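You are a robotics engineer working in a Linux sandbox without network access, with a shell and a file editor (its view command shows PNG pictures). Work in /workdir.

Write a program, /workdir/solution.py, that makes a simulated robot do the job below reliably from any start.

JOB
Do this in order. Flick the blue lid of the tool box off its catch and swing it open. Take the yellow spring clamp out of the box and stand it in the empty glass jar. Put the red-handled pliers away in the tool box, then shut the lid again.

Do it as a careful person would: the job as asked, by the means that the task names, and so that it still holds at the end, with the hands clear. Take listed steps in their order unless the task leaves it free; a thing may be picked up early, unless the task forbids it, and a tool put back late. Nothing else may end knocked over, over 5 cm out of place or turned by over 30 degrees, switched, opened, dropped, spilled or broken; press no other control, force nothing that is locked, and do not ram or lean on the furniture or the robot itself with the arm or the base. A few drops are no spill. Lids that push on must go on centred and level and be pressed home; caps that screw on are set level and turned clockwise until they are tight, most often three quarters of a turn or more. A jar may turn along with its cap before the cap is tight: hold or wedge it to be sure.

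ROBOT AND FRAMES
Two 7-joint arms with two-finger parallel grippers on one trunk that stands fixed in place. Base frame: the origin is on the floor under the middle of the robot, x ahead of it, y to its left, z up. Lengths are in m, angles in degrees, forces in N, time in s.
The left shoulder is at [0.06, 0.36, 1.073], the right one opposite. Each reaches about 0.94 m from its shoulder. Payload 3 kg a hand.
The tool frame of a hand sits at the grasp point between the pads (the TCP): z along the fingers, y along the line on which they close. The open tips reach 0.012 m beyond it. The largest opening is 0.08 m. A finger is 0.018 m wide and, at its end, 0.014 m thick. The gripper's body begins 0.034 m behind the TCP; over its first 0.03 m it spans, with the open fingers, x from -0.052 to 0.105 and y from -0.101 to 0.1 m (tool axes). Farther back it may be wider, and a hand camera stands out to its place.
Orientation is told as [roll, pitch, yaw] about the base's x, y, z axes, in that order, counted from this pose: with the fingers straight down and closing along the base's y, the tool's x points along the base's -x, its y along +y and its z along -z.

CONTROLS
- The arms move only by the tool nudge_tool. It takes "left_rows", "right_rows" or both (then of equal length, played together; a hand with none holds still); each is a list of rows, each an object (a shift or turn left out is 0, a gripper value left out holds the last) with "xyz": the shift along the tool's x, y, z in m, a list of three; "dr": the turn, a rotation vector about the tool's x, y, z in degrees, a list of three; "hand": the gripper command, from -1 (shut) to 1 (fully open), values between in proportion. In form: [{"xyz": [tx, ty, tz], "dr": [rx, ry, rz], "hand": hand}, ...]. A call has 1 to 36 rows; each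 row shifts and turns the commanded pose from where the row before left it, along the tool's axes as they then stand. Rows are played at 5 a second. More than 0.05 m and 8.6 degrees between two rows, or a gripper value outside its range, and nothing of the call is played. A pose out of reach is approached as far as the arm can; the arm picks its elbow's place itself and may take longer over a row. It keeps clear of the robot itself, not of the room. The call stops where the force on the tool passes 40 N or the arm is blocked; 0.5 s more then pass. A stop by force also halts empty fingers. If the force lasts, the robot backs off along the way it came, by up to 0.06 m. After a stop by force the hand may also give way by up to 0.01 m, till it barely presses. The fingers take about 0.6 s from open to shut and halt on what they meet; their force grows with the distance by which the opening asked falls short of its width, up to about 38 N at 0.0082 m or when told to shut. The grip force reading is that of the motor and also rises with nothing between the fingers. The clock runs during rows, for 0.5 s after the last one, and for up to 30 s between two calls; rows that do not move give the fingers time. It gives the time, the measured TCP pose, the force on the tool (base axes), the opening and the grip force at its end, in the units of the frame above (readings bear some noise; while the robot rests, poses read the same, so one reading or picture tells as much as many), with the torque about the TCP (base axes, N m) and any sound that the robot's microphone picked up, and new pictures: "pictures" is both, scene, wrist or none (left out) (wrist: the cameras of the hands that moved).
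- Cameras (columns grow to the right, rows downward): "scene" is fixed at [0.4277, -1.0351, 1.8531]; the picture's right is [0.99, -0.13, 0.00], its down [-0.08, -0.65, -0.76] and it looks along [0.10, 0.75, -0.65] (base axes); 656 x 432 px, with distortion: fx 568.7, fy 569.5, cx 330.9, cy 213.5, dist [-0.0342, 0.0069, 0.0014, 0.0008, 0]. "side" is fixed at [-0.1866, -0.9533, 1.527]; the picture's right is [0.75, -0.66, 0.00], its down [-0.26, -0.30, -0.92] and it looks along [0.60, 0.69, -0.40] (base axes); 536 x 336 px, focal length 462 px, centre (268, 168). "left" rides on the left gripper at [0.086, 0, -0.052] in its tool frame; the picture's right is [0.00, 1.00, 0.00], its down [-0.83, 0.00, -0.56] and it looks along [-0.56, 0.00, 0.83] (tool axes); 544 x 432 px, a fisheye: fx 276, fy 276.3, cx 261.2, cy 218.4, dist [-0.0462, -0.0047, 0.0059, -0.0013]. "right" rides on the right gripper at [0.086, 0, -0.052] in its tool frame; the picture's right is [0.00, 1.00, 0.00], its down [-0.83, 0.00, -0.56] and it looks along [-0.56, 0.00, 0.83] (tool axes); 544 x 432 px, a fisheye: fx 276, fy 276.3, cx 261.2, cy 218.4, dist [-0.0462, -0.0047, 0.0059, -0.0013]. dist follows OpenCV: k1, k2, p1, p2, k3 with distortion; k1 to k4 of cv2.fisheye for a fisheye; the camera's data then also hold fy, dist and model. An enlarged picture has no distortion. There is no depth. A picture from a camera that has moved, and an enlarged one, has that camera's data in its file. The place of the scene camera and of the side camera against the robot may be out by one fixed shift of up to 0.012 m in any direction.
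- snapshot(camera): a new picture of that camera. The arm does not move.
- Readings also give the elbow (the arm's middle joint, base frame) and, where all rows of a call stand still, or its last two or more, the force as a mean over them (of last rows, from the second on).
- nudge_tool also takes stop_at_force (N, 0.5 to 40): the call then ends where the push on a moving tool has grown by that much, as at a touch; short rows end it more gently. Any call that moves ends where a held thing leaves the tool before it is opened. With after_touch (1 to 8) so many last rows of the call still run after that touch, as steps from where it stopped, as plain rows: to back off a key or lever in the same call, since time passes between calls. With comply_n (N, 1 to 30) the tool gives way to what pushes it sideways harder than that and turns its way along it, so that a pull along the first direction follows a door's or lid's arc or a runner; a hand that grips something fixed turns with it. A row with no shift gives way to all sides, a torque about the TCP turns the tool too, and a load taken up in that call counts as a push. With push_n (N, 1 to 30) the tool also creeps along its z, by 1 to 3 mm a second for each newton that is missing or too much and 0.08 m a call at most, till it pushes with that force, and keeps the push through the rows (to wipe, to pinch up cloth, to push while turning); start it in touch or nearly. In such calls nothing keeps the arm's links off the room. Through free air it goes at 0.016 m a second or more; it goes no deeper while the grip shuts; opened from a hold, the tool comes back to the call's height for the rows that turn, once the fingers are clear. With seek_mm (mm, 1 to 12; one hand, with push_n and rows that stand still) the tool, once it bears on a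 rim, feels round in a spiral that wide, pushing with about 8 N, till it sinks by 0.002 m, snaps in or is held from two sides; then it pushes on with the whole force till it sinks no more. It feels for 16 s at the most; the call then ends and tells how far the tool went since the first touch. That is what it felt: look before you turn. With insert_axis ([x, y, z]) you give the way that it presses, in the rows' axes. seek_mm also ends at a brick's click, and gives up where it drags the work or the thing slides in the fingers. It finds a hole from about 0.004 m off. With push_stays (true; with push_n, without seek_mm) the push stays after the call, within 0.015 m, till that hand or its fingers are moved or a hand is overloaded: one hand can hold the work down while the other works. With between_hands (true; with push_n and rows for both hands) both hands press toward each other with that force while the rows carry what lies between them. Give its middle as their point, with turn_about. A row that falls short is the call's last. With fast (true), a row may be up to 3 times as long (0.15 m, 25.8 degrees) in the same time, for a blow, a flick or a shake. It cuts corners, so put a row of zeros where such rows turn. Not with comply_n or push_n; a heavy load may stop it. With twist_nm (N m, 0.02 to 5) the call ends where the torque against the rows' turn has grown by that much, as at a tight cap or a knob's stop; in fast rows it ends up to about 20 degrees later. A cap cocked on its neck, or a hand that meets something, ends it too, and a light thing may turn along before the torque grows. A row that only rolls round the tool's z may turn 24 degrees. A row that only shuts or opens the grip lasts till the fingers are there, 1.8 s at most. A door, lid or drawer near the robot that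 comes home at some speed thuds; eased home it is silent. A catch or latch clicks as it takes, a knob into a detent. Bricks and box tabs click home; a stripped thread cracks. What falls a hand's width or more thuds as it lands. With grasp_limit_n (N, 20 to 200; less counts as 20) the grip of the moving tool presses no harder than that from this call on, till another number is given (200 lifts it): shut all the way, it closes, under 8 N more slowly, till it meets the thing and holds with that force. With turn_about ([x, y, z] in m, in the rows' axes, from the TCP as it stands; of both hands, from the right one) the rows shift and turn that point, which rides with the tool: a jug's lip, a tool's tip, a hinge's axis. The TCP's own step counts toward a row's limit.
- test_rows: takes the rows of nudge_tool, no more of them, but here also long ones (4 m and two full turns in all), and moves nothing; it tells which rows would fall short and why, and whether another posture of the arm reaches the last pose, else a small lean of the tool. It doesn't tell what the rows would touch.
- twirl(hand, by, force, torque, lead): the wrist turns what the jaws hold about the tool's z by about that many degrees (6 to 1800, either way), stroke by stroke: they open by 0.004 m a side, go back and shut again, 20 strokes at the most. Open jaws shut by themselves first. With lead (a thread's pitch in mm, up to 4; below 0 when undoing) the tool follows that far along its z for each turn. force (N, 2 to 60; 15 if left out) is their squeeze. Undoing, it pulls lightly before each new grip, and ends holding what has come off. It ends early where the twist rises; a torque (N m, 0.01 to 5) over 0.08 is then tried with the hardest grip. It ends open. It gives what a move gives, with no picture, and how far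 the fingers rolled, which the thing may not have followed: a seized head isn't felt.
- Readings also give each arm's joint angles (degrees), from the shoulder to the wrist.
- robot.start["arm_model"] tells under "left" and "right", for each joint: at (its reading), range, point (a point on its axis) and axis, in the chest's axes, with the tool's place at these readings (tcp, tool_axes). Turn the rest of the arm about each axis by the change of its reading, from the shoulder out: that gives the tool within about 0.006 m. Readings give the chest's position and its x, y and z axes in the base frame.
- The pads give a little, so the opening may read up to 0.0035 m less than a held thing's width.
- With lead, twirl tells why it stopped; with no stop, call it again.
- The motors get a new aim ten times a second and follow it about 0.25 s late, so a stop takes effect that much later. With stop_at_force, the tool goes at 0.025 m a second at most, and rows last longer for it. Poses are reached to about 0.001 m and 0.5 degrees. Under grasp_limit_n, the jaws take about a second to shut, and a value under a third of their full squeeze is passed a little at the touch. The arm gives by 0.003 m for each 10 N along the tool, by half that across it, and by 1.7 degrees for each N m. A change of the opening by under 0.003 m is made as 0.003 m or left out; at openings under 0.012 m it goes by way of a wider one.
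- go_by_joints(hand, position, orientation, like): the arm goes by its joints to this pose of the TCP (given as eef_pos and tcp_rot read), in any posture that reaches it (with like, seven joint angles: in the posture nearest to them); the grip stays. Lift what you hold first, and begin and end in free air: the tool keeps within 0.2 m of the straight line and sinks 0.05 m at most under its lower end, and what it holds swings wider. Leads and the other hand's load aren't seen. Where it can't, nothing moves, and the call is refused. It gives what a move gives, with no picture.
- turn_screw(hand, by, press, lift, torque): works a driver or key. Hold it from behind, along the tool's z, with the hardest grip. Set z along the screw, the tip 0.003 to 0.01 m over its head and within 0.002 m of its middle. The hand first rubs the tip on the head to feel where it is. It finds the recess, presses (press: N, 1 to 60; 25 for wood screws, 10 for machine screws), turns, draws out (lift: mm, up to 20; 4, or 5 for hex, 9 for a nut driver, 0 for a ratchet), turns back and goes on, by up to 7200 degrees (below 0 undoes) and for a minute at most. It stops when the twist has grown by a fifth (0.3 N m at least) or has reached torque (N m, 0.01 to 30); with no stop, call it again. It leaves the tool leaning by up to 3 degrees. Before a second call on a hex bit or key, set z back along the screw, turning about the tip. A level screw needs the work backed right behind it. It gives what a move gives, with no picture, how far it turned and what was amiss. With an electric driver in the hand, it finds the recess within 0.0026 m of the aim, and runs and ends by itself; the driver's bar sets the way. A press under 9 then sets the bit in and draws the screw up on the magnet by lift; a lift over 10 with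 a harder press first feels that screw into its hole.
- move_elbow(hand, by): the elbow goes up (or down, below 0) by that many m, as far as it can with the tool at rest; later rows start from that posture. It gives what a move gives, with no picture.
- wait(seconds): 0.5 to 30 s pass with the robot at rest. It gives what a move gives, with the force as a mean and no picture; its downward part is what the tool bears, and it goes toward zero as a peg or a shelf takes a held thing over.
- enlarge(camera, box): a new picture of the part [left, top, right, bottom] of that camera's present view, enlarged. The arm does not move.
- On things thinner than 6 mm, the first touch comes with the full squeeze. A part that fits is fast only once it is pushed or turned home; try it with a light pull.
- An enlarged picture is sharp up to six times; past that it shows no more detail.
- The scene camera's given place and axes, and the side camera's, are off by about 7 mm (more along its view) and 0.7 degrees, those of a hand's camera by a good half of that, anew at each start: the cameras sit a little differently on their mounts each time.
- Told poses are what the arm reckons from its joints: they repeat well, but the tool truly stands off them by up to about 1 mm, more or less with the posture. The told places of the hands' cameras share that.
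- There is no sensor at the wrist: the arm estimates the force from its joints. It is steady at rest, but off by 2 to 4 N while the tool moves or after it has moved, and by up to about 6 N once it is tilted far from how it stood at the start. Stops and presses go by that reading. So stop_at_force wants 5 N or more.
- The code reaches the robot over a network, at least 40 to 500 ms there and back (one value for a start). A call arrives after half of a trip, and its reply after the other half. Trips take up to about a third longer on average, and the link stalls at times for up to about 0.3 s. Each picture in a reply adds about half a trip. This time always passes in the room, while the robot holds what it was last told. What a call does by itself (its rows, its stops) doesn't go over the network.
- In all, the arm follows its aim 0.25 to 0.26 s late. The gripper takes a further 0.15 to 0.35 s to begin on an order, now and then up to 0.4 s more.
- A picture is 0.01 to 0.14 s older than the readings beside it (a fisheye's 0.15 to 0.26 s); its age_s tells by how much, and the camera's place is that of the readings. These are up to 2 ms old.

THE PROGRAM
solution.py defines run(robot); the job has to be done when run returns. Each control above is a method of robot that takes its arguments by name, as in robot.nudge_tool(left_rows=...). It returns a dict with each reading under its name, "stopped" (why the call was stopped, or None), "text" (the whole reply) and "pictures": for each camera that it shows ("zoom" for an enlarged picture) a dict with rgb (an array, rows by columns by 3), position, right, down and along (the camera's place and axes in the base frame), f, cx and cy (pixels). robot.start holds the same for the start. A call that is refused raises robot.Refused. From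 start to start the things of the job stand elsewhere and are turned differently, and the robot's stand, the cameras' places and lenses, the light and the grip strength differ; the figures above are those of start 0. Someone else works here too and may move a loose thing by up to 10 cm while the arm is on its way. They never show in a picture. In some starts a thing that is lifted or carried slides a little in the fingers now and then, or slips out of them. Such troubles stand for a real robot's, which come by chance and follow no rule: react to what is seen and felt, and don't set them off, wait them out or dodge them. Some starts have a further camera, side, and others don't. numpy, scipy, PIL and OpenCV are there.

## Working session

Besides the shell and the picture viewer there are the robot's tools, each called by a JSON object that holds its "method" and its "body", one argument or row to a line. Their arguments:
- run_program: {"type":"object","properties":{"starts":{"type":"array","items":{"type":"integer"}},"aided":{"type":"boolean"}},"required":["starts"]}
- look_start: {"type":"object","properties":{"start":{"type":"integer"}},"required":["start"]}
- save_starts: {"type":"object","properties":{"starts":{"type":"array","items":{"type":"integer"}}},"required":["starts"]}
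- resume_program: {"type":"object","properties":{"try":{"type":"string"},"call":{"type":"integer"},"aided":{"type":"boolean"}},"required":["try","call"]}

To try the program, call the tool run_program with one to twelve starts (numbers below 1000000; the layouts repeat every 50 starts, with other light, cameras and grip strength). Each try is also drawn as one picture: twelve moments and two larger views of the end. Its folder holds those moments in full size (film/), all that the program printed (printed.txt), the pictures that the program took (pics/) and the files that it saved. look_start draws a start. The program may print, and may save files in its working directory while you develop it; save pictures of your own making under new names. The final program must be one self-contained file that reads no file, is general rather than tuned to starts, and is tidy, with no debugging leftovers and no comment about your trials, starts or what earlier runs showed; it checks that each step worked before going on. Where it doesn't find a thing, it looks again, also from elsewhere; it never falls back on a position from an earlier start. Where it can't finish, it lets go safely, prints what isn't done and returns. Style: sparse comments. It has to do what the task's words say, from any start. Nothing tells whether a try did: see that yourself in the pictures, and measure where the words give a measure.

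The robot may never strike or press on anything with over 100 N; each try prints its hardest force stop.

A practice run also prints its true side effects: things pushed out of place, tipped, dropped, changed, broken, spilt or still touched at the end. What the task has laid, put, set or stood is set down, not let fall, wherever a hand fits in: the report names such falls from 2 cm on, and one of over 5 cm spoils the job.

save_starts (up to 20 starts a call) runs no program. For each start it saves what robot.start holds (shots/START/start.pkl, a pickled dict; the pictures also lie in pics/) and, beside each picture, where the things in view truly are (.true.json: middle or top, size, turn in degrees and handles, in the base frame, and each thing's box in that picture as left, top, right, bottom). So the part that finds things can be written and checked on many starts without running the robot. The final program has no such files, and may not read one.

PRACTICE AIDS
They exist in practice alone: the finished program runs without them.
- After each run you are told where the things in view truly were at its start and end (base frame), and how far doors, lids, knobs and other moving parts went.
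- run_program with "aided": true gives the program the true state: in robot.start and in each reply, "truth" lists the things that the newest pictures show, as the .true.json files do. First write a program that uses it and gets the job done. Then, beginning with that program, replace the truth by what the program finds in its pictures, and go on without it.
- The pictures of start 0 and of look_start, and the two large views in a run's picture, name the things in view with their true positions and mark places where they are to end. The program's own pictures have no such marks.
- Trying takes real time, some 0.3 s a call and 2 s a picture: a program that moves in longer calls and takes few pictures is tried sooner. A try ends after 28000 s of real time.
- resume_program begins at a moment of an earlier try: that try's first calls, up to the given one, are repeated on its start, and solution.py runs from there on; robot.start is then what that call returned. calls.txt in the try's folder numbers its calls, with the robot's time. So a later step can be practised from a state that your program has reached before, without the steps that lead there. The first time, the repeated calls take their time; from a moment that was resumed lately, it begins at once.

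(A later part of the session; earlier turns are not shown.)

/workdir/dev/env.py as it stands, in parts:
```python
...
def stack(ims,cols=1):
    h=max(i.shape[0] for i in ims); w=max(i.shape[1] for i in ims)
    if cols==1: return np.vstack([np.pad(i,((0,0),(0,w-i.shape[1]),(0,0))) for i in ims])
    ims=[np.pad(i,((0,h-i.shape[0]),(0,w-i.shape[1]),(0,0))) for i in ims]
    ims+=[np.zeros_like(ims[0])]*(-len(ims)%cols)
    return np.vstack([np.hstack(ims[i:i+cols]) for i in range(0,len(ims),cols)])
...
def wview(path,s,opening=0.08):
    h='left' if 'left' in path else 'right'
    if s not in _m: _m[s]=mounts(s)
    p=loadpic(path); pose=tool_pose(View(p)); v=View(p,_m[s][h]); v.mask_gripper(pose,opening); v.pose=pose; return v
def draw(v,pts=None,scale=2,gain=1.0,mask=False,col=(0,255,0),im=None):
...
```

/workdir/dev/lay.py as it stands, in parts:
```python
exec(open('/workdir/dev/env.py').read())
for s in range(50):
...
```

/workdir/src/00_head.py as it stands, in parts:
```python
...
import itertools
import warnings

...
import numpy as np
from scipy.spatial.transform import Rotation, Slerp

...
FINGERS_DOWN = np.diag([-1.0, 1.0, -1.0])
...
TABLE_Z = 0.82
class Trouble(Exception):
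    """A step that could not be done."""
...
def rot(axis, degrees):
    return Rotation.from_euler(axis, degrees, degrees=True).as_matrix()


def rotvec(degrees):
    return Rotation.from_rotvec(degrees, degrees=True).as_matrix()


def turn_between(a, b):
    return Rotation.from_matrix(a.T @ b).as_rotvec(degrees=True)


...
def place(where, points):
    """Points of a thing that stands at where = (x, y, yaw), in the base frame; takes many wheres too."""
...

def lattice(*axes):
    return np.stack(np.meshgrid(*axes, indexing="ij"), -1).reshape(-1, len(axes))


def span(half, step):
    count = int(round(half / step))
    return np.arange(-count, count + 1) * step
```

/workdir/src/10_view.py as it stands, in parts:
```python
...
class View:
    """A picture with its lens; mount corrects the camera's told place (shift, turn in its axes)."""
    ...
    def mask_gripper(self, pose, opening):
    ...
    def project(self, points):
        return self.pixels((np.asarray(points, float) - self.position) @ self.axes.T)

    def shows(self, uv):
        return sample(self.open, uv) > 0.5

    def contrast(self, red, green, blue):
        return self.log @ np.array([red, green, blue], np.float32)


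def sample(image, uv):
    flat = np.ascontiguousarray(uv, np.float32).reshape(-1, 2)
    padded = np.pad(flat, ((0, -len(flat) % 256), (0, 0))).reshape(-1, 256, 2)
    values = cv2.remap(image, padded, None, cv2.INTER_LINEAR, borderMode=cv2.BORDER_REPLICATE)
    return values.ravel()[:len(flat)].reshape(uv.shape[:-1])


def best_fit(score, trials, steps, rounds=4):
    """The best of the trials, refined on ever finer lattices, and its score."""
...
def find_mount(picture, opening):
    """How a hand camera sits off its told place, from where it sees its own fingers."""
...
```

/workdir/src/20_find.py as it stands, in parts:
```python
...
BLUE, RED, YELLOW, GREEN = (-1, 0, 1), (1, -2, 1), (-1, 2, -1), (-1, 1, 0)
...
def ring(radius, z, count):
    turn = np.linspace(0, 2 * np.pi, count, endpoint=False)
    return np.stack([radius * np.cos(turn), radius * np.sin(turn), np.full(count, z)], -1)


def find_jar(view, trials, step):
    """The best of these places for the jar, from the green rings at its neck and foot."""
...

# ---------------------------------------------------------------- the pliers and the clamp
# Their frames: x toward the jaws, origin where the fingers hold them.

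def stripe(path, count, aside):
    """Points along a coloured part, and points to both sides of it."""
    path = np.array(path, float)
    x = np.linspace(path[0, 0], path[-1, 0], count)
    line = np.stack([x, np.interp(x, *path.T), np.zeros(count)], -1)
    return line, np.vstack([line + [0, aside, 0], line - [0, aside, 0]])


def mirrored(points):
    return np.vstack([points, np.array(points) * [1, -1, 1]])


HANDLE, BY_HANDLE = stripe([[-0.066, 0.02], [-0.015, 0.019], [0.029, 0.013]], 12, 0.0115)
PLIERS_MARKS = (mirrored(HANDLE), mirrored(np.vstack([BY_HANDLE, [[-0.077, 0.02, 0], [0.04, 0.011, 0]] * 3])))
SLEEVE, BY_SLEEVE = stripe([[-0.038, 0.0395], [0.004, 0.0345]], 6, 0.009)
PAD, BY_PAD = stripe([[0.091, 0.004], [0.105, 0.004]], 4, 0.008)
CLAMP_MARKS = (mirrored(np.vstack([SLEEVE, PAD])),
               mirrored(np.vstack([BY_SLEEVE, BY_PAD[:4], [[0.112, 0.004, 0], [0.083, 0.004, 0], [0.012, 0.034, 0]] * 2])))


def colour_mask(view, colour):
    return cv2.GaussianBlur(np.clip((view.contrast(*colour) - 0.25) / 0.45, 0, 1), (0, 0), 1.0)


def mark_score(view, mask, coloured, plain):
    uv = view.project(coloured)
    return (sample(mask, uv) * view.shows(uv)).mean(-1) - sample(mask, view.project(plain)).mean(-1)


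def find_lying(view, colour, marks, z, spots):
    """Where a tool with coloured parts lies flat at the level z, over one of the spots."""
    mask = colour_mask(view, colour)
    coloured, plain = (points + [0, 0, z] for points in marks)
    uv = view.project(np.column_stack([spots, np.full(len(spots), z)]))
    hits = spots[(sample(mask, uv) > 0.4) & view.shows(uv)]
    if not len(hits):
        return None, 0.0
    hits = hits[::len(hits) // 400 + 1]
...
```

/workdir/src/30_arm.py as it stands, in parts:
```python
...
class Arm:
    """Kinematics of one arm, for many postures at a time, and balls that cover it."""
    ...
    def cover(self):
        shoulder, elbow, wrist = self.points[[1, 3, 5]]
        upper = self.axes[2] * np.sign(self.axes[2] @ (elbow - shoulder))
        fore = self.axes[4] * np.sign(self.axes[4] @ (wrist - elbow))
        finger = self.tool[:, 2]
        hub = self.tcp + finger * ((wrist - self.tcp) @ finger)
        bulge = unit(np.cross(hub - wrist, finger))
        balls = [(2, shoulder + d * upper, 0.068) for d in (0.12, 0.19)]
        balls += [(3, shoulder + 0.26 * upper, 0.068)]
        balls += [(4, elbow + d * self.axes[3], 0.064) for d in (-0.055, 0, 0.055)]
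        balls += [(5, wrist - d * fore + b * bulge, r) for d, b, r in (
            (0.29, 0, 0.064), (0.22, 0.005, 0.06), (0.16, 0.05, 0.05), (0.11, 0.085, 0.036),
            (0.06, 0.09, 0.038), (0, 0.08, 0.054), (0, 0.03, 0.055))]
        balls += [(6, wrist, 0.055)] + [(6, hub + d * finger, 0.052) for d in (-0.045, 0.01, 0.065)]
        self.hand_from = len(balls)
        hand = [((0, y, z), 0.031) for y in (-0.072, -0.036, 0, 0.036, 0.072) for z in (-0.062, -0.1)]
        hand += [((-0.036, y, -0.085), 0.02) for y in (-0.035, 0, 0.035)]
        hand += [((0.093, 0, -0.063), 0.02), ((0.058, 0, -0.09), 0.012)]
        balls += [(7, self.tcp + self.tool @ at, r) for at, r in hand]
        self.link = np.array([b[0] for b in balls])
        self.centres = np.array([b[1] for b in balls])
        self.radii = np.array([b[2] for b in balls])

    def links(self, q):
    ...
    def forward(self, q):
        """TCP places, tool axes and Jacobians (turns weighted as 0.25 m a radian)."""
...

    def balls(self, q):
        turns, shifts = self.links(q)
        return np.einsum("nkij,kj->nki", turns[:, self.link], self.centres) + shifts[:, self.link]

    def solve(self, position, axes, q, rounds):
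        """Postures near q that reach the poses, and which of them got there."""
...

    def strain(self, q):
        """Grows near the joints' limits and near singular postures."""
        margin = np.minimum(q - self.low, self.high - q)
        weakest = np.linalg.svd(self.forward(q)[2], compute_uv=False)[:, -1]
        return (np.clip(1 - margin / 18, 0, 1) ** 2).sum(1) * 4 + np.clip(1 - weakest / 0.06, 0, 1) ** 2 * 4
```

View /workdir/pics/m.png

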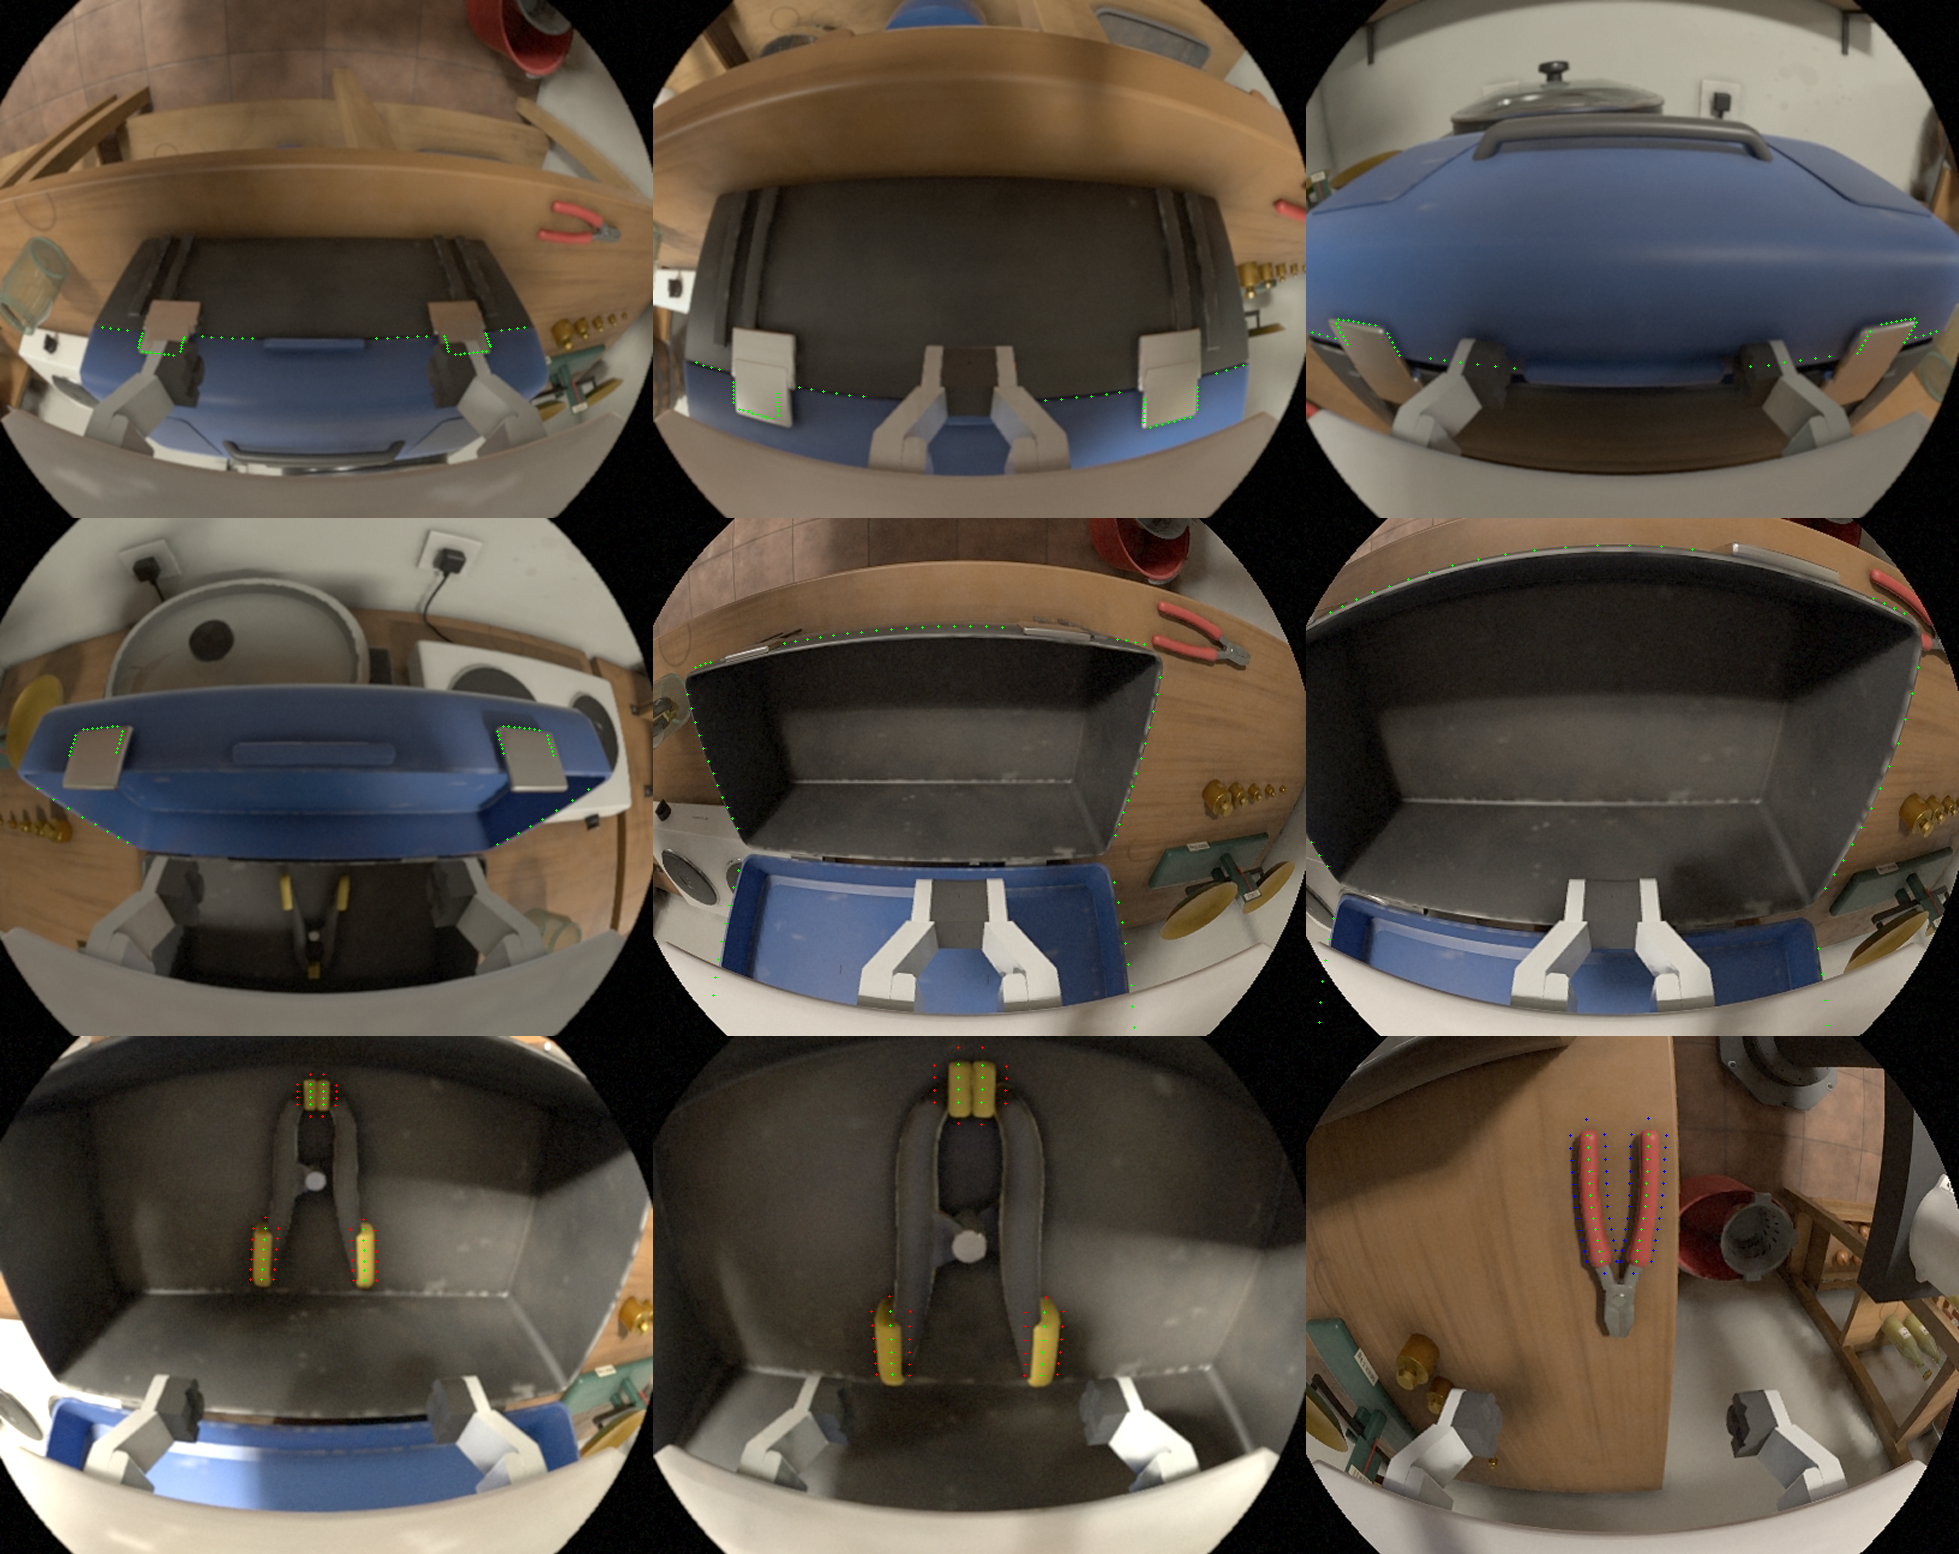

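```bash
cd /workdir && python - <<'E'
s=open('src/30_arm.py').read()
s=s.replace('''        balls = [(2, shoulder + d * upper, 0.068) for d in (0.12, 0.19)]
        balls += [(3, shoulder + 0.26 * upper, 0.068)]
''','''        balls = [(3, shoulder + 0.25 * upper, 0.068)]
''')
s=s.replace('''    def balls(self, q):
        turns, shifts = self.links(q)
        return np.einsum("nkij,kj->nki", turns[:, self.link], self.centres) + shifts[:, self.link]
''','''    def balls(self, q):
        turns, shifts = self.links(q)
        return (turns[:, self.link] @ self.centres[..., None])[..., 0] + shifts[:, self.link]
''')
a=s.index('        self.hand_from'); b=s.index('        self.link =')
s=s[:a]+s[b:]
s=s.replace('''    def strain(self, q):''','''    def track(self, positions, axes, q):
        """Follows rows of poses (one row for each posture); gives the postures and which rows were kept to."""
        postures, kept = [], np.ones(len(q), bool)
        for k in range(positions.shape[1]):
            moved, there = self.solve(positions[:, k], axes[:, k], q, 5)
            kept &= there & (np.abs(moved - q).max(1) < 35)
            q = moved
            postures.append(q)
        return np.stack(postures, 1), kept

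    def strain(self, q):''')
open('src/30_arm.py','w').write(s.rstrip()+'\n\n\n')
s=open('src/00_head.py').read()
s=s.replace('''def lattice(''','''def pose_at(where, point, axes):
    return place(where, point), rot("z", where[2]) @ axes


def shifted(pose, by):
    return pose[0] + by, pose[1]


def fill_in(poses, step, turn):
    """The way through the poses in small steps, less the first pose."""
    way = []
    for (start, before), (end, after) in itertools.pairwise(poses):
        swing = turn_between(before, after)
        count = int(max(np.linalg.norm(end - start) / step, np.linalg.norm(swing) / turn)) + 1
        way += [(start + (end - start) * k / count, before @ rotvec(swing * k / count)) for k in range(1, count + 1)]
    return way


def lattice(''')
s=s.replace("from scipy.spatial.transform import Rotation, Slerp","from scipy.spatial.transform import Rotation")
open('src/00_head.py','w').write(s)
E
cat > src/40_hand.py <<'E'
class Hand:
    """One arm of the robot with its gripper and camera."""

    BODY = np.array([[0, y, z, 0.031] for y in span(0.072, 0.036) for z in (-0.064, -0.1)]
                    + [[-0.036, y, -0.085, 0.02] for y in span(0.035, 0.035)]
                    + [[0.088, 0, -0.06, 0.02], [0.058, 0, -0.09, 0.012]])

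    def __init__(self, robot, readings, side):
        self.robot, self.readings, self.side = robot, readings, side
        self.arm = Arm(readings, side)
        self.aim = self.pose()
        self.load = np.zeros((0, 4))
        self.mount, _ = find_mount(readings["pictures"][side], self.opening())

    def read(self, name):
        return np.array(self.readings[f"{self.side}_{name}"], float)

    def pose(self):
        return self.read("eef_pos"), rot("xyz", self.read("tcp_rot")) @ FINGERS_DOWN

    def joints(self):
        return self.read("joint angles")

    def opening(self):
        return float(self.read("opening"))

    def fingers(self, opening):
        y = opening / 2
        return np.array([[0, s * (y + dy), z, r] for s in (-1, 1) for dy, z, r in ((0.007, 0.002, 0.01), (0.017, -0.022, 0.012))])

    def view(self, picture):
        view = View(picture, self.mount)
        view.mask_gripper(self.pose(), self.opening())
        return view

    def look(self):
        reply = self.robot.snapshot(camera=self.side)
        return self.view(reply["pictures"][self.side])

    def play(self, rows, **options):
        reply = self.robot.nudge_tool(**{f"{self.side}_rows": rows}, **options)
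        self.readings.update(reply)
        if reply["stopped"]:
            self.aim = self.pose()
        return reply["stopped"]

    def follow(self, poses, step=0.03, turn=7.0, **options):
        """Moves through the poses; gives why the arm stopped short, or None."""
        way = [self.aim] + fill_in([self.aim, *poses], step, turn)
        rows = [{"xyz": (before.T @ (end - start)).tolist(), "dr": turn_between(before, after).tolist()}
                for (start, before), (end, after) in itertools.pairwise(way)]
        for first in range(0, len(rows), 36):
            self.aim = way[min(first + 36, len(rows))]
            stopped = self.play(rows[first:first + 36], **options)
            if stopped:
                return stopped
        return None

    def move(self, *poses, step=0.03, turn=7.0):
        """Moves through free air and makes sure of the last pose."""
        for _ in range(3):
            stopped = self.follow(poses, step, turn)
            if stopped:
                raise Trouble(f"the {self.side} arm {stopped}")
            position, axes = self.pose()
            miss = np.linalg.norm(position - poses[-1][0]) + 0.002 * np.linalg.norm(turn_between(axes, poses[-1][1]))
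            if miss < 0.0035:
                return
            self.aim, poses = self.pose(), poses[-1:]
        if miss > 0.01:
            raise Trouble(f"the {self.side} arm fell short of its aim")

    def grip(self, opening):
        rows = [{"hand": opening / 0.04 - 1}] * 2
        if self.play(rows):
            self.play(rows)
        return self.opening()

    def go_by_joints(self, q, pose=None):
        position, axes = pose or (part[0] for part in self.arm.forward(q)[:2])
        angles = Rotation.from_matrix(axes @ FINGERS_DOWN).as_euler("xyz", degrees=True)
        try:
            reply = self.robot.go_by_joints(hand=self.side, position=position.tolist(),
                                            orientation=angles.tolist(), like=q.tolist())
        except self.robot.Refused as refusal:
            raise Trouble(str(refusal)) from None
        self.readings.update(reply)
        self.aim = self.pose() if reply["stopped"] else (position, axes)
        if reply["stopped"]:
            raise Trouble(f"the {self.side} arm {reply['stopped']}")


E
cat > src/50_plan.py <<'E'
# ---------------------------------------------------------------- keeping clear
# Blocks are x from, x to, y from, y to, z from, z to. The furniture is told from the box's place.

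ROBOT = [[-0.2, 0.17, -0.5, 0.5, 0, 0.74], [-0.2, -0.07, -0.06, 0.06, 0, 2],
         [-0.01, 0.13, 0.29, 0.43, 0, 1.12], [-0.01, 0.13, -0.43, -0.29, 0, 1.12]]
COUNTER = [[-0.2, 0.45, -1.3, 0.8, 0.6, TABLE_Z]]
FURNITURE = [[0.45, 1, -2, 2, 0, 2], [-2, 1, 0.8, 1, 0, 2], [0.285, 0.45, -0.7, 0.8, 1.26, 1.45],
             [-0.7, -0.075, 0.555, 0.8, 1.03, 1.6], [-0.44, -0.36, 0.52, 0.56, 1.2, 1.4],
             [0.155, 0.42, -0.085, 0.265, 0.82, 1.06], [0.1, 0.42, -0.63, -0.135, 0.82, 0.905],
             [0.08, 0.12, 0.43, 0.72, 0.82, 0.88], [0.2, 0.35, 0.38, 0.78, 0.82, 0.96],
             [0, 0.4, -1.2, -0.85, 0.82, 1.25]]
BOX_WALLS = [[-0.102, -0.094, -0.197, 0.197, TABLE_Z, BOX_RIM], [0.094, 0.11, -0.197, 0.197, TABLE_Z, BOX_RIM],
             [-0.102, 0.11, 0.189, 0.197, TABLE_Z, BOX_RIM], [-0.102, 0.11, -0.197, -0.189, TABLE_Z, BOX_RIM]]
LID = [[-0.22, 0, -0.198, 0.198, 0, 0.06], [-0.125, -0.085, -0.08, 0.08, 0.06, 0.09]]
JAR = [[-0.042, 0.042, -0.042, 0.042, TABLE_Z, JAR_RIM]]


@dataclass
class Way:
    """A row of tool poses that would do a step; cost says how little it is liked."""
    poses: list
    cost: float = 0.0
    note: object = None


class Planner:
    """Picks hands, postures and routes that keep the arms clear of the room and of each other."""

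    def __init__(self, hands):
        self.hands = hands
        self.things = {}
        self.random = np.random.default_rng(0)
        self.put("robot", ROBOT, (np.zeros(3), np.eye(3)))

    def put(self, name, blocks, pose):
        self.things[name] = (np.array(blocks, float).reshape(-1, 3, 2), pose)

    def distances(self, points, names):
        nearest = np.full(points.shape[:-1], 1.0, np.float32)
        for name in names:
            blocks, (origin, axes) = self.things[name]
            inside = ((points - origin) @ axes).astype(np.float32)
            for block in blocks.astype(np.float32):
                beyond = np.maximum(np.maximum(block[:, 0] - inside, inside - block[:, 1]), 0)
                nearest = np.minimum(nearest, np.sqrt(np.einsum("...i,...i", beyond, beyond)))
        return nearest

    def from_other_arm(self, hand, points):
        other = next(h for h in self.hands if h is not hand)
        position, axes = other.pose()
        parts = np.vstack([other.BODY, other.fingers(other.opening()), other.load])
        centres = np.vstack([other.arm.balls(other.joints())[0], position + parts[:, :3] @ axes.T])
        radii = np.concatenate([other.arm.radii, parts[:, 3]]) + 0.02
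        return (cdist(points.reshape(-1, 3), centres) - radii).min(1).reshape(points.shape[:-1])

    def clearance(self, hand, points, radii, names):
        return (np.minimum(self.distances(points, names), self.from_other_arm(hand, points)) - radii).min(-1)

    def arm_clearance(self, hand, q, skip=()):
        balls = hand.arm.balls(q.reshape(-1, 7))
        return self.clearance(hand, balls, hand.arm.radii + 0.008, set(self.things) - set(skip)).reshape(q.shape[:-1])

    def tool_clearance(self, hand, positions, axes, opening, touch=(), skip=()):
        """The fingers and their load may touch some things; others are skipped altogether."""
        result = np.inf
        for parts, left_out in ((hand.BODY, skip), (np.vstack([hand.fingers(opening), hand.load]), (*touch, *skip))):
            points = positions[..., None, :] + parts[:, :3] @ np.swapaxes(axes, -1, -2)
            result = np.minimum(result, self.clearance(hand, points, parts[:, 3], set(self.things) - set(left_out)))
        return result

    def choose(self, ways, hands, opening=None, touch=(), skip=()):
        """The best of the ways, with the hand and first posture for it; None if none can be done."""
        positions, axes = stacked([way.poses[:1] + fill_in(way.poses, 0.05, 15) for way in ways])
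        best = (np.inf, None)
        for hand in hands:
            room = self.tool_clearance(hand, positions, axes, hand.opening() if opening is None else opening,
                                       (*touch, "counter"), skip).min(1)
            cost = np.array([way.cost for way in ways]) + crowding(room)
            liked = np.argsort(cost)[:min(60, np.isfinite(cost).sum())]
            if not len(liked):
                continue
            arm, now = hand.arm, hand.joints()
            direct, kept = arm.track(*stacked([fill_in([hand.aim, ways[k].poses[0]], 0.05, 15) for k in liked]),
                                     np.tile(now, (len(liked), 1)))
            which = np.concatenate([liked[kept], np.resize(liked, 900)])
            seeds = np.vstack([direct[kept, -1], self.random.uniform(arm.low + 15, arm.high - 15, (900, 7))])
            detour = (np.arange(len(which)) >= kept.sum()) * (3.0 if len(hand.load) else 1.5)
            first, there = arm.solve(positions[which, 0], axes[which, 0], seeds, 30)
            if not there.any():
                continue
            which, first, detour = which[there], first[there], detour[there]
            q, kept = arm.track(positions[which], axes[which], first)
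            total = (cost[which] + detour + 0.006 * np.abs(first - now).max(1) + np.where(kept, 0, np.inf)
                     + arm.strain(q.reshape(-1, 7)).reshape(len(q), -1).max(1)
                     + 2 * crowding(self.arm_clearance(hand, q, skip).min(1)))
            if total.min() < best[0]:
                best = (total.min(), (ways[which[total.argmin()]], hand, first[total.argmin()]))
        return best[1]

    def route_clearance(self, hand, q):
        positions, axes, _ = hand.arm.forward(q.reshape(-1, 7))
        tool = self.tool_clearance(hand, positions, axes, hand.opening()).reshape(q.shape[:-1])
        return np.minimum(tool, self.arm_clearance(hand, q)), positions.reshape(*q.shape[:-1], 3)

    def travel(self, hand, pose, goal):
        """Brings the hand to the pose, with its arm in about the goal posture."""
        now = hand.joints()
        ends, _ = self.route_clearance(hand, np.array([now, goal]))
        q, kept = hand.arm.track(*stacked([fill_in([hand.aim, pose], 0.02, 7)]), now[None])
        if kept[0] and np.abs(q[0, -1] - goal).max() < 15:
            if self.route_clearance(hand, q[0])[0].min() > min(0.015, ends.min() - 0.004):
                return hand.move(pose, step=0.025 if len(hand.load) else 0.04)
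        share = np.linspace(0, 1, 41)
        needed = np.minimum(0.03, np.minimum(ends[0] + 0.2 * share, ends[1] + 0.2 * (1 - share)) - 0.004)
        for vias, spread in ((1, 15), (1, 40), (2, 30), (2, 55), (3, 45), (3, 70)):
            nodes = np.tile(np.linspace(now, goal, vias + 2), (250, 1, 1))
            nodes[1:, 1:-1] += self.random.normal(0, spread, (249, vias, 7)) * self.random.random((249, 1, 1))
            nodes[:, 1:-1] = np.clip(nodes[:, 1:-1], hand.arm.low + 5, hand.arm.high - 5)
            weights = np.clip(1 - np.abs(share[:, None] * (vias + 1) - np.arange(vias + 2)), 0, 1)
            room, positions = self.route_clearance(hand, weights @ nodes)
            length = np.linalg.norm(np.diff(positions, axis=1), axis=2).sum(1)
            cost = length + 0.003 * np.abs(np.diff(nodes, axis=1)).max(2).sum(1) + 0.1 * crowding(room[:, 3:-3].min(1))
            cost = np.where((room > needed).all(1), cost, np.inf)
            if np.isfinite(cost.min()):
                stops = [start + (end - start) * part for start, end in itertools.pairwise(nodes[cost.argmin()])
                         for part in np.linspace(0, 1, int(np.abs(end - start).max() / 40) + 2)[1:]]
                for stop in stops[:-1]:
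                    hand.go_by_joints(stop)
                return hand.go_by_joints(goal, pose)
        raise Trouble(f"no clear route for the {hand.side} arm")


def stacked(rows):
    """Rows of poses as arrays of one length."""
    longest = max(map(len, rows))
    rows = [row + row[-1:] * (longest - len(row)) for row in rows]
    return np.array([[pose[0] for pose in row] for row in rows]), np.array([[pose[1] for pose in row] for row in rows])


def crowding(clearance):
    return np.where(clearance > 0, 0.03 / (np.abs(clearance) + 0.004), np.inf)


E
sed -i 's/^import warnings$/import warnings\nfrom dataclasses import dataclass/; s/^from scipy.spatial.transform import Rotation$/from scipy.spatial.distance import cdist\nfrom scipy.spatial.transform import Rotation/' src/00_head.py; head -20 src/00_head.py; cat runs/015_start0/printed.txt | cut -c1-260; cat runs/011_start0/calls.txt | cut -c1-400; cat dev/e9.py
```

```text
"""Open the tool box, stand its spring clamp in the jar, put the pliers in the box and shut it."""
import itertools
import warnings
from dataclasses import dataclass

import cv2
import numpy as np
from scipy.spatial.distance import cdist
from scipy.spatial.transform import Rotation

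warnings.filterwarnings("ignore", message="Gimbal lock")

HANDS = ("right", "left")
UP = np.array([0.0, 0.0, 1.0])
FINGERS_DOWN = np.diag([-1.0, 1.0, -1.0])
FULL_OPENING = 0.08
TABLE_Z = 0.82


class Trouble(Exception):
right 15.5 [0.5687, -0.0003, 0.9258] [-104.8, 90.0, 75.2] F [0.5, 3.5, 5.1] op 0.0 27.2 q [45.6, 25.6, 2.1, 129.5, -130.0, 74.1, -19.3] None 
[]
right 17.1 [0.539, -0.0006, 0.9608] [-97.5, 90.0, 82.2] F [0.3, 3.4, 2.3] op 0.0797 0.2 q [46.9, 18.4, 3.5, 134.7, -126.7, 74.0, -22.0] None 
right 19.7 [0.5694, -0.0001, 0.965] [-4.7, 89.0, 175.2] F [-3.6, 2.5, 3.8] op 0.0797 0.1 q [44.9, 19.7, 2.2, 130.7, -128.8, 69.9, -23.1] None 
right 22.8 [0.5698, -0.0002, 0.965] [-4.2, 88.8, 175.8] F [-1.0, 3.1, 3.6] op 0.0699 37.8 q [44.8, 19.6, 2.2, 130.7, -128.9, 69.5, -23.1] None 
right 24.4 [0.5549, -0.0005, 0.9937] [0.2, 85.2, 179.7] F [2.3, 3.3, -0.7] op 0.0699 37.7 q [44.5, 13.3, 3.0, 132.9, -124.8, 64.2, -27.8] None 
10 []
    [([0.674, -0.001, 1.005], 9.8, None, None), ([0.667, -0.001, 0.881], None, 0, -90.0)]
right 28.7 [0.6188, -0.0007, 1.1084] [0.0, 70.1, 179.7] F [0.0, 2.9, -0.3] op 0.0699 38.1 q [37.5, 6.0, -0.5, 119.3, -105.2, 36.1, -56.9] None 
45 []
    [([0.726, -0.001, 1.05], 44.8, None, None), ([0.666, -0.001, 0.882], None, 0, -90.0)]
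right 32.9 [0.736, -0.0014, 1.1667] [-0.2, 54.0, 179.6] F [-2.1, -0.2, 3.9] op 0.0699 38.3 q [27.4, 18.8, 2.1, 94.9, -58.2, 28.5, -107.2] None 
80 []
    [([0.795, -0.002, 1.057], 79.5, None, None), ([0.666, -0.001, 0.881], None, 0, -90.0)]
right 35.9 [0.7923, -0.0015, 1.1688] [-0.3, 47.4, 179.4] F [-1.0, -1.3, 6.3] op 0.0699 37.6 q [22.4, 29.2, 7.4, 78.6, -43.1, 35.8, -124.7] None 
95 []
    [([0.823, -0.002, 1.048], 94.3, None, None), ([0.666, -0.001, 0.881], None, 0, -90.0)]
right 38.3 [0.8151, -0.0017, 1.1655] [-0.3, 44.6, 179.4] F [0.6, 0.6, 6.9] op 0.0699 37.9 q [21.1, 34.7, 9.4, 69.8, -38.7, 40.4, -130.6] None 
101 []
    [([0.833, -0.002, 1.042], 100.3, None, None), ([0.666, -0.001, 0.881], None, 0, -90.0)]
right 40.5 [0.8265, -0.002, 1.1627] [-0.3, 43.5, 179.4] F [0.6, -0.6, 6.8] op 0.0699 37.8 q [20.8, 37.8, 10.1, 65.0, -37.1, 42.7, -133.0] None 
104 []
    [([0.838, -0.002, 1.039], 103.4, None, None), ([0.666, -0.001, 0.881], None, 0, -90.0)]
right 45.0 [0.827, -0.002, 1.1627] [-0.3, 43.5, 179.4] F [-1.7, 0.8, 1.8] op 0.0799 0.1 q [20.8, 37.9, 10.2, 64.8, -37.1, 42.7, -133.1] None 
    [([0.841, -0.002, 1.037], 105.0, None, None), ([0.666, -0.001, 0.881], None, 0, -90.0)]
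right 47.2 [0.7762, -0.0025, 1.1836] [-0.3, 43.6, 179.4] F [0.6, 2.0, 1.8] op 0.0799 0.1 q [20.9, 26.7, 10.4, 79.2, -38.6, 40.5, -128.7] None 
1 3.9 s go_by_joints
2 6.7 s nudge_tool
3 8.1 s nudge_tool
4 9.7 s nudge_tool
5 11.1 s nudge_tool
6 11.7 s snapshot
import warnings; warnings.simplefilter('ignore')
def run(robot):
    g=Rig(robot)
    def st():
        t=tr(robot.snapshot(camera='scene')); print('   ',[(x.get('centre'),x.get('now'),x.get('tilt')) for x in t]); return t
    R=rpy(0,-90,0)@Rz(180)
    piv=np.array([0.791,0,0.944])
    def pose(a,r=0.2,tilt=None):
        Q=Ry(a*0.4 if tilt is None else tilt)@R
        c=piv+Ry(a)@np.array([-r,0,0])
        return c-Q@np.array([0.009,0,0.012]),Q
    for a0,a1 in ((10,20),(20,40),(40,60),(60,75),(75,85),(85,92),(92,98),(98,103)):
        r=g.go('right',*[pose(a,0.212) for a in np.linspace(a0,a1,4)],step=0.02); print(extra(r)); 
        if a1 in(40,60,75,85,92,98,103):
            st()
            if a1<90:
                r=g.go('right',pose(a1-5,0.212),step=0.02); st()
    p,Q=g.pose('right')
    g.go('right',([0.6,0,1.2],Ry(45)@R))
    g.snap('right','a')
    g.go('right',([0.62,-0.02,1.1],Ry(90)@R))
    g.snap('right','b')
    g.go('right',([0.70,-0.02,1.1],Ry(75)@R),hand=1)
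    g.snap('right','c')
    print(tr(robot.snapshot(camera='scene'),('spring clamp','tool box lid')))
```

```bash
cd /workdir && python - <<'E'
s=open('src/20_find.py').read()
a=s.index('# ---------------------------------------------------------------- the pliers and the clamp')
s=s[:a]+'''# ---------------------------------------------------------------- the pliers and the clamp
# Their frames: x toward the jaws, origin where the fingers take them.

@dataclass
class Tool:
    """How a tool looks: points on its coloured parts and plain ones beside them, for one of its halves."""
    name: str
    colour: tuple
    coloured: np.ndarray
    plain: np.ndarray
    pivot: float
    squeezed: float
    thickness: float
    balls: list

    def marks(self, squeeze=0.0):
        pivot = np.array([self.pivot, 0, 0])
        halves = ((points - pivot) @ rot("z", squeeze).T + pivot for points in (self.coloured, self.plain))
        return [np.vstack([half, half * [1, -1, 1]]) for half in halves]


def stripe(path, count, aside=(0.0,)):
    x = np.linspace(path[0][0], path[-1][0], count)
    y = np.interp(x, *np.transpose(path))
    return np.vstack([np.stack([x, y + shift, 0 * x], -1) for shift in aside])


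HANDLE = [(-0.066, 0.02), (-0.015, 0.019), (0.029, 0.013)]
SLEEVE, PAD = [(-0.038, 0.0395), (0.004, 0.0345)], [(0.091, 0.004), (0.105, 0.004)]
PLIERS = Tool("pliers", RED, stripe(HANDLE, 12),
              np.vstack([stripe(HANDLE, 12, (-0.0115, 0.0115)), [[-0.077, 0.02, 0], [0.04, 0.011, 0]] * 3]),
              pivot=0.063, squeezed=0.0, thickness=0.016,
              balls=[[0.096, 0, 0, 0.008], [0.06, 0, 0, 0.012], [-0.064, 0.02, 0, 0.008], [-0.064, -0.02, 0, 0.008]])
CLAMP = Tool("clamp", YELLOW, np.vstack([stripe(SLEEVE, 6), stripe(PAD, 4)]),
             np.vstack([stripe(SLEEVE, 6, (-0.009, 0.009)), stripe(PAD, 4, (0.008,)),
                        [[0.112, 0.004, 0], [0.083, 0.004, 0], [0.012, 0.034, 0]] * 2]),
             pivot=0.042, squeezed=4.3, thickness=0.023,
             balls=[[0.098, 0, 0, 0.012], [0.07, 0.016, 0, 0.012], [0.07, -0.016, 0, 0.012]])
CLAMP_TIP = np.array([0.108, 0.0, 0.0])


def colour_mask(view, colour):
    return cv2.GaussianBlur(np.clip((view.contrast(*colour) - 0.25) / 0.45, 0, 1), (0, 0), 1.0)


def mark_score(view, mask, coloured, plain):
    uv = view.project(coloured)
    return (sample(mask, uv) * view.shows(uv)).mean(-1) - sample(mask, view.project(plain)).mean(-1)


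def find_lying(view, tool, floor, spots):
    """Where the tool lies flat on this floor over one of the spots, and how well it matches."""
    mask, z = colour_mask(view, tool.colour), floor + 0.75 * tool.thickness
    coloured, plain = (points + z * UP for points in tool.marks())
    uv = view.project(np.column_stack([spots, np.full(len(spots), z)]))
    hits = spots[(sample(mask, uv) > 0.4) & view.shows(uv)]
    if not len(hits):
        return None, 0.0
    yaws = np.arange(0, 360, 8.0)
    offsets = place(np.outer(yaws, UP), tool.coloured[::3])
    offsets[..., 2] = -yaws[:, None]
    trials = (np.pad(hits[::len(hits) // 300 + 1], ((0, 0), (0, 1)))[:, None, None] - offsets).reshape(-1, 3)
    return best_fit(lambda t: mark_score(view, mask, place(t, coloured), place(t, plain)), trials, [0.006, 0.006, 6])


def find_held(view, tool, pose, guess):
    """How the tool sits in the hand (its origin and axes in the tool frame), and how well it matches."""
    mask = colour_mask(view, tool.colour)
    coloured, plain = tool.marks(tool.squeezed)

    def seats(trials):
        axes = Rotation.from_euler("YZ", trials[:, :2], degrees=True).as_matrix()
        return guess[0] + trials[:, 2:3] * (guess[1] @ axes)[..., 0] + trials[:, 3:] * (guess[1] @ axes)[..., 2], guess[1] @ axes

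    def score(trials):
        origin, axes = seats(trials)
        origin, axes = pose[0] + origin @ pose[1].T, np.swapaxes(pose[1] @ axes, 1, 2)
        match = mark_score(view, mask, origin[:, None] + coloured @ axes, origin[:, None] + plain @ axes)
        return match - 0.02 * (trials[:, 3] / 0.004) ** 2 - 0.01 * (trials[:, 2] / 0.01) ** 2

    best, match = best_fit(score, lattice(span(100, 4), span(9, 3), span(0.028, 0.004), span(0.004, 0.004)),
                           [4, 3, 0.004, 0.004])
    return tuple(part[0] for part in seats(best[None])), match


'''
open('src/20_find.py','w').write(s)
E
cat > /tmp/t.py <<'E'
exec(open('/workdir/dev/env.py').read())
ims=[]
for p in ('018_start0/pics/053_right.png','018_start0/pics/056_right.png','018_start0/pics/062_right.png','019_start0/pics/063_right.png','019_start0/pics/065_right.png','019_start0/pics/068_right.png'):
    v=wview('/workdir/runs/'+p,0,0.068)
    t=time.time(); (o,A),m=find_held(v,CLAMP,v.pose,(np.array([0,0,0.0045]),np.eye(3))); print(o,Rotation.from_matrix(A).as_euler('YZX',degrees=True),m,time.time()-t,'tip',v.pose[0]+v.pose[1]@(o+A@CLAMP_TIP),v.pose[1]@A[:,0])
    c,q=[v.pose[0]+(o+x@A.T)@v.pose[1].T for x in CLAMP.marks(CLAMP.squeezed)]
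    im=draw(v,c,scale=1.2,gain=1.5,mask=True); ims.append(draw(v,q,scale=1.2,im=im,col=(0,0,255)))
    if '019' in p:
        j,sc=find_jar(v,np.array([0.61,-0.373])+lattice(span(0.03,0.003),span(0.03,0.003)),0.003); print(j,sc)
        draw(v,ring(0.032,0.931,36)+[*j,0],scale=1.2,im=im,col=(255,0,255))
cv2.imwrite('/workdir/pics/m.png',stack(ims,3))
E
python /tmp/t.py
```

```text
[0.0024 0.     0.0018] [-7.5   0.75  0.  ] 0.47480085096359254 0.09569478034973145 tip [0.5866 0.0009 0.8234] [-0.991   0.0179 -0.1325]
[0.0016 0.     0.0068] [-29.75   0.75   0.  ] 0.6814858460426331 0.08877372741699219 tip [0.595  0.0007 0.9385] [-0.8664  0.0184 -0.4991]
[0.0014 0.     0.0074] [-31.5     0.375   0.   ] 0.6132906645774842 0.0884103775024414 tip [ 0.6505 -0.3317  0.9556] [ 0.3649  0.3704 -0.8542]
[0.0007 0.     0.0072] [-30.     0.75   0.  ] 0.6427963992118836 0.08645939826965332 tip [ 0.6021 -0.3787  0.9869] [-0.0437 -0.0269 -0.9987]
[ 0.6085 -0.3715] 0.05792383750279744
[0.0007 0.     0.0072] [-30.25     0.5625   0.    ] 0.6262523551940918 0.0833592414855957 tip [ 0.6027 -0.3789  0.9471] [-0.038  -0.026  -0.9989]
[ 0.6085 -0.373 ] 0.09743835286396306
[0.001 0.    0.011] [-37.5      0.1875   0.    ] 0.616728730583191 0.08696222305297852 tip [ 0.6154 -0.3671  0.9047] [ 0.0567  0.0584 -0.9967]
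[ 0.6074 -0.3741] 0.07116111914316813
```

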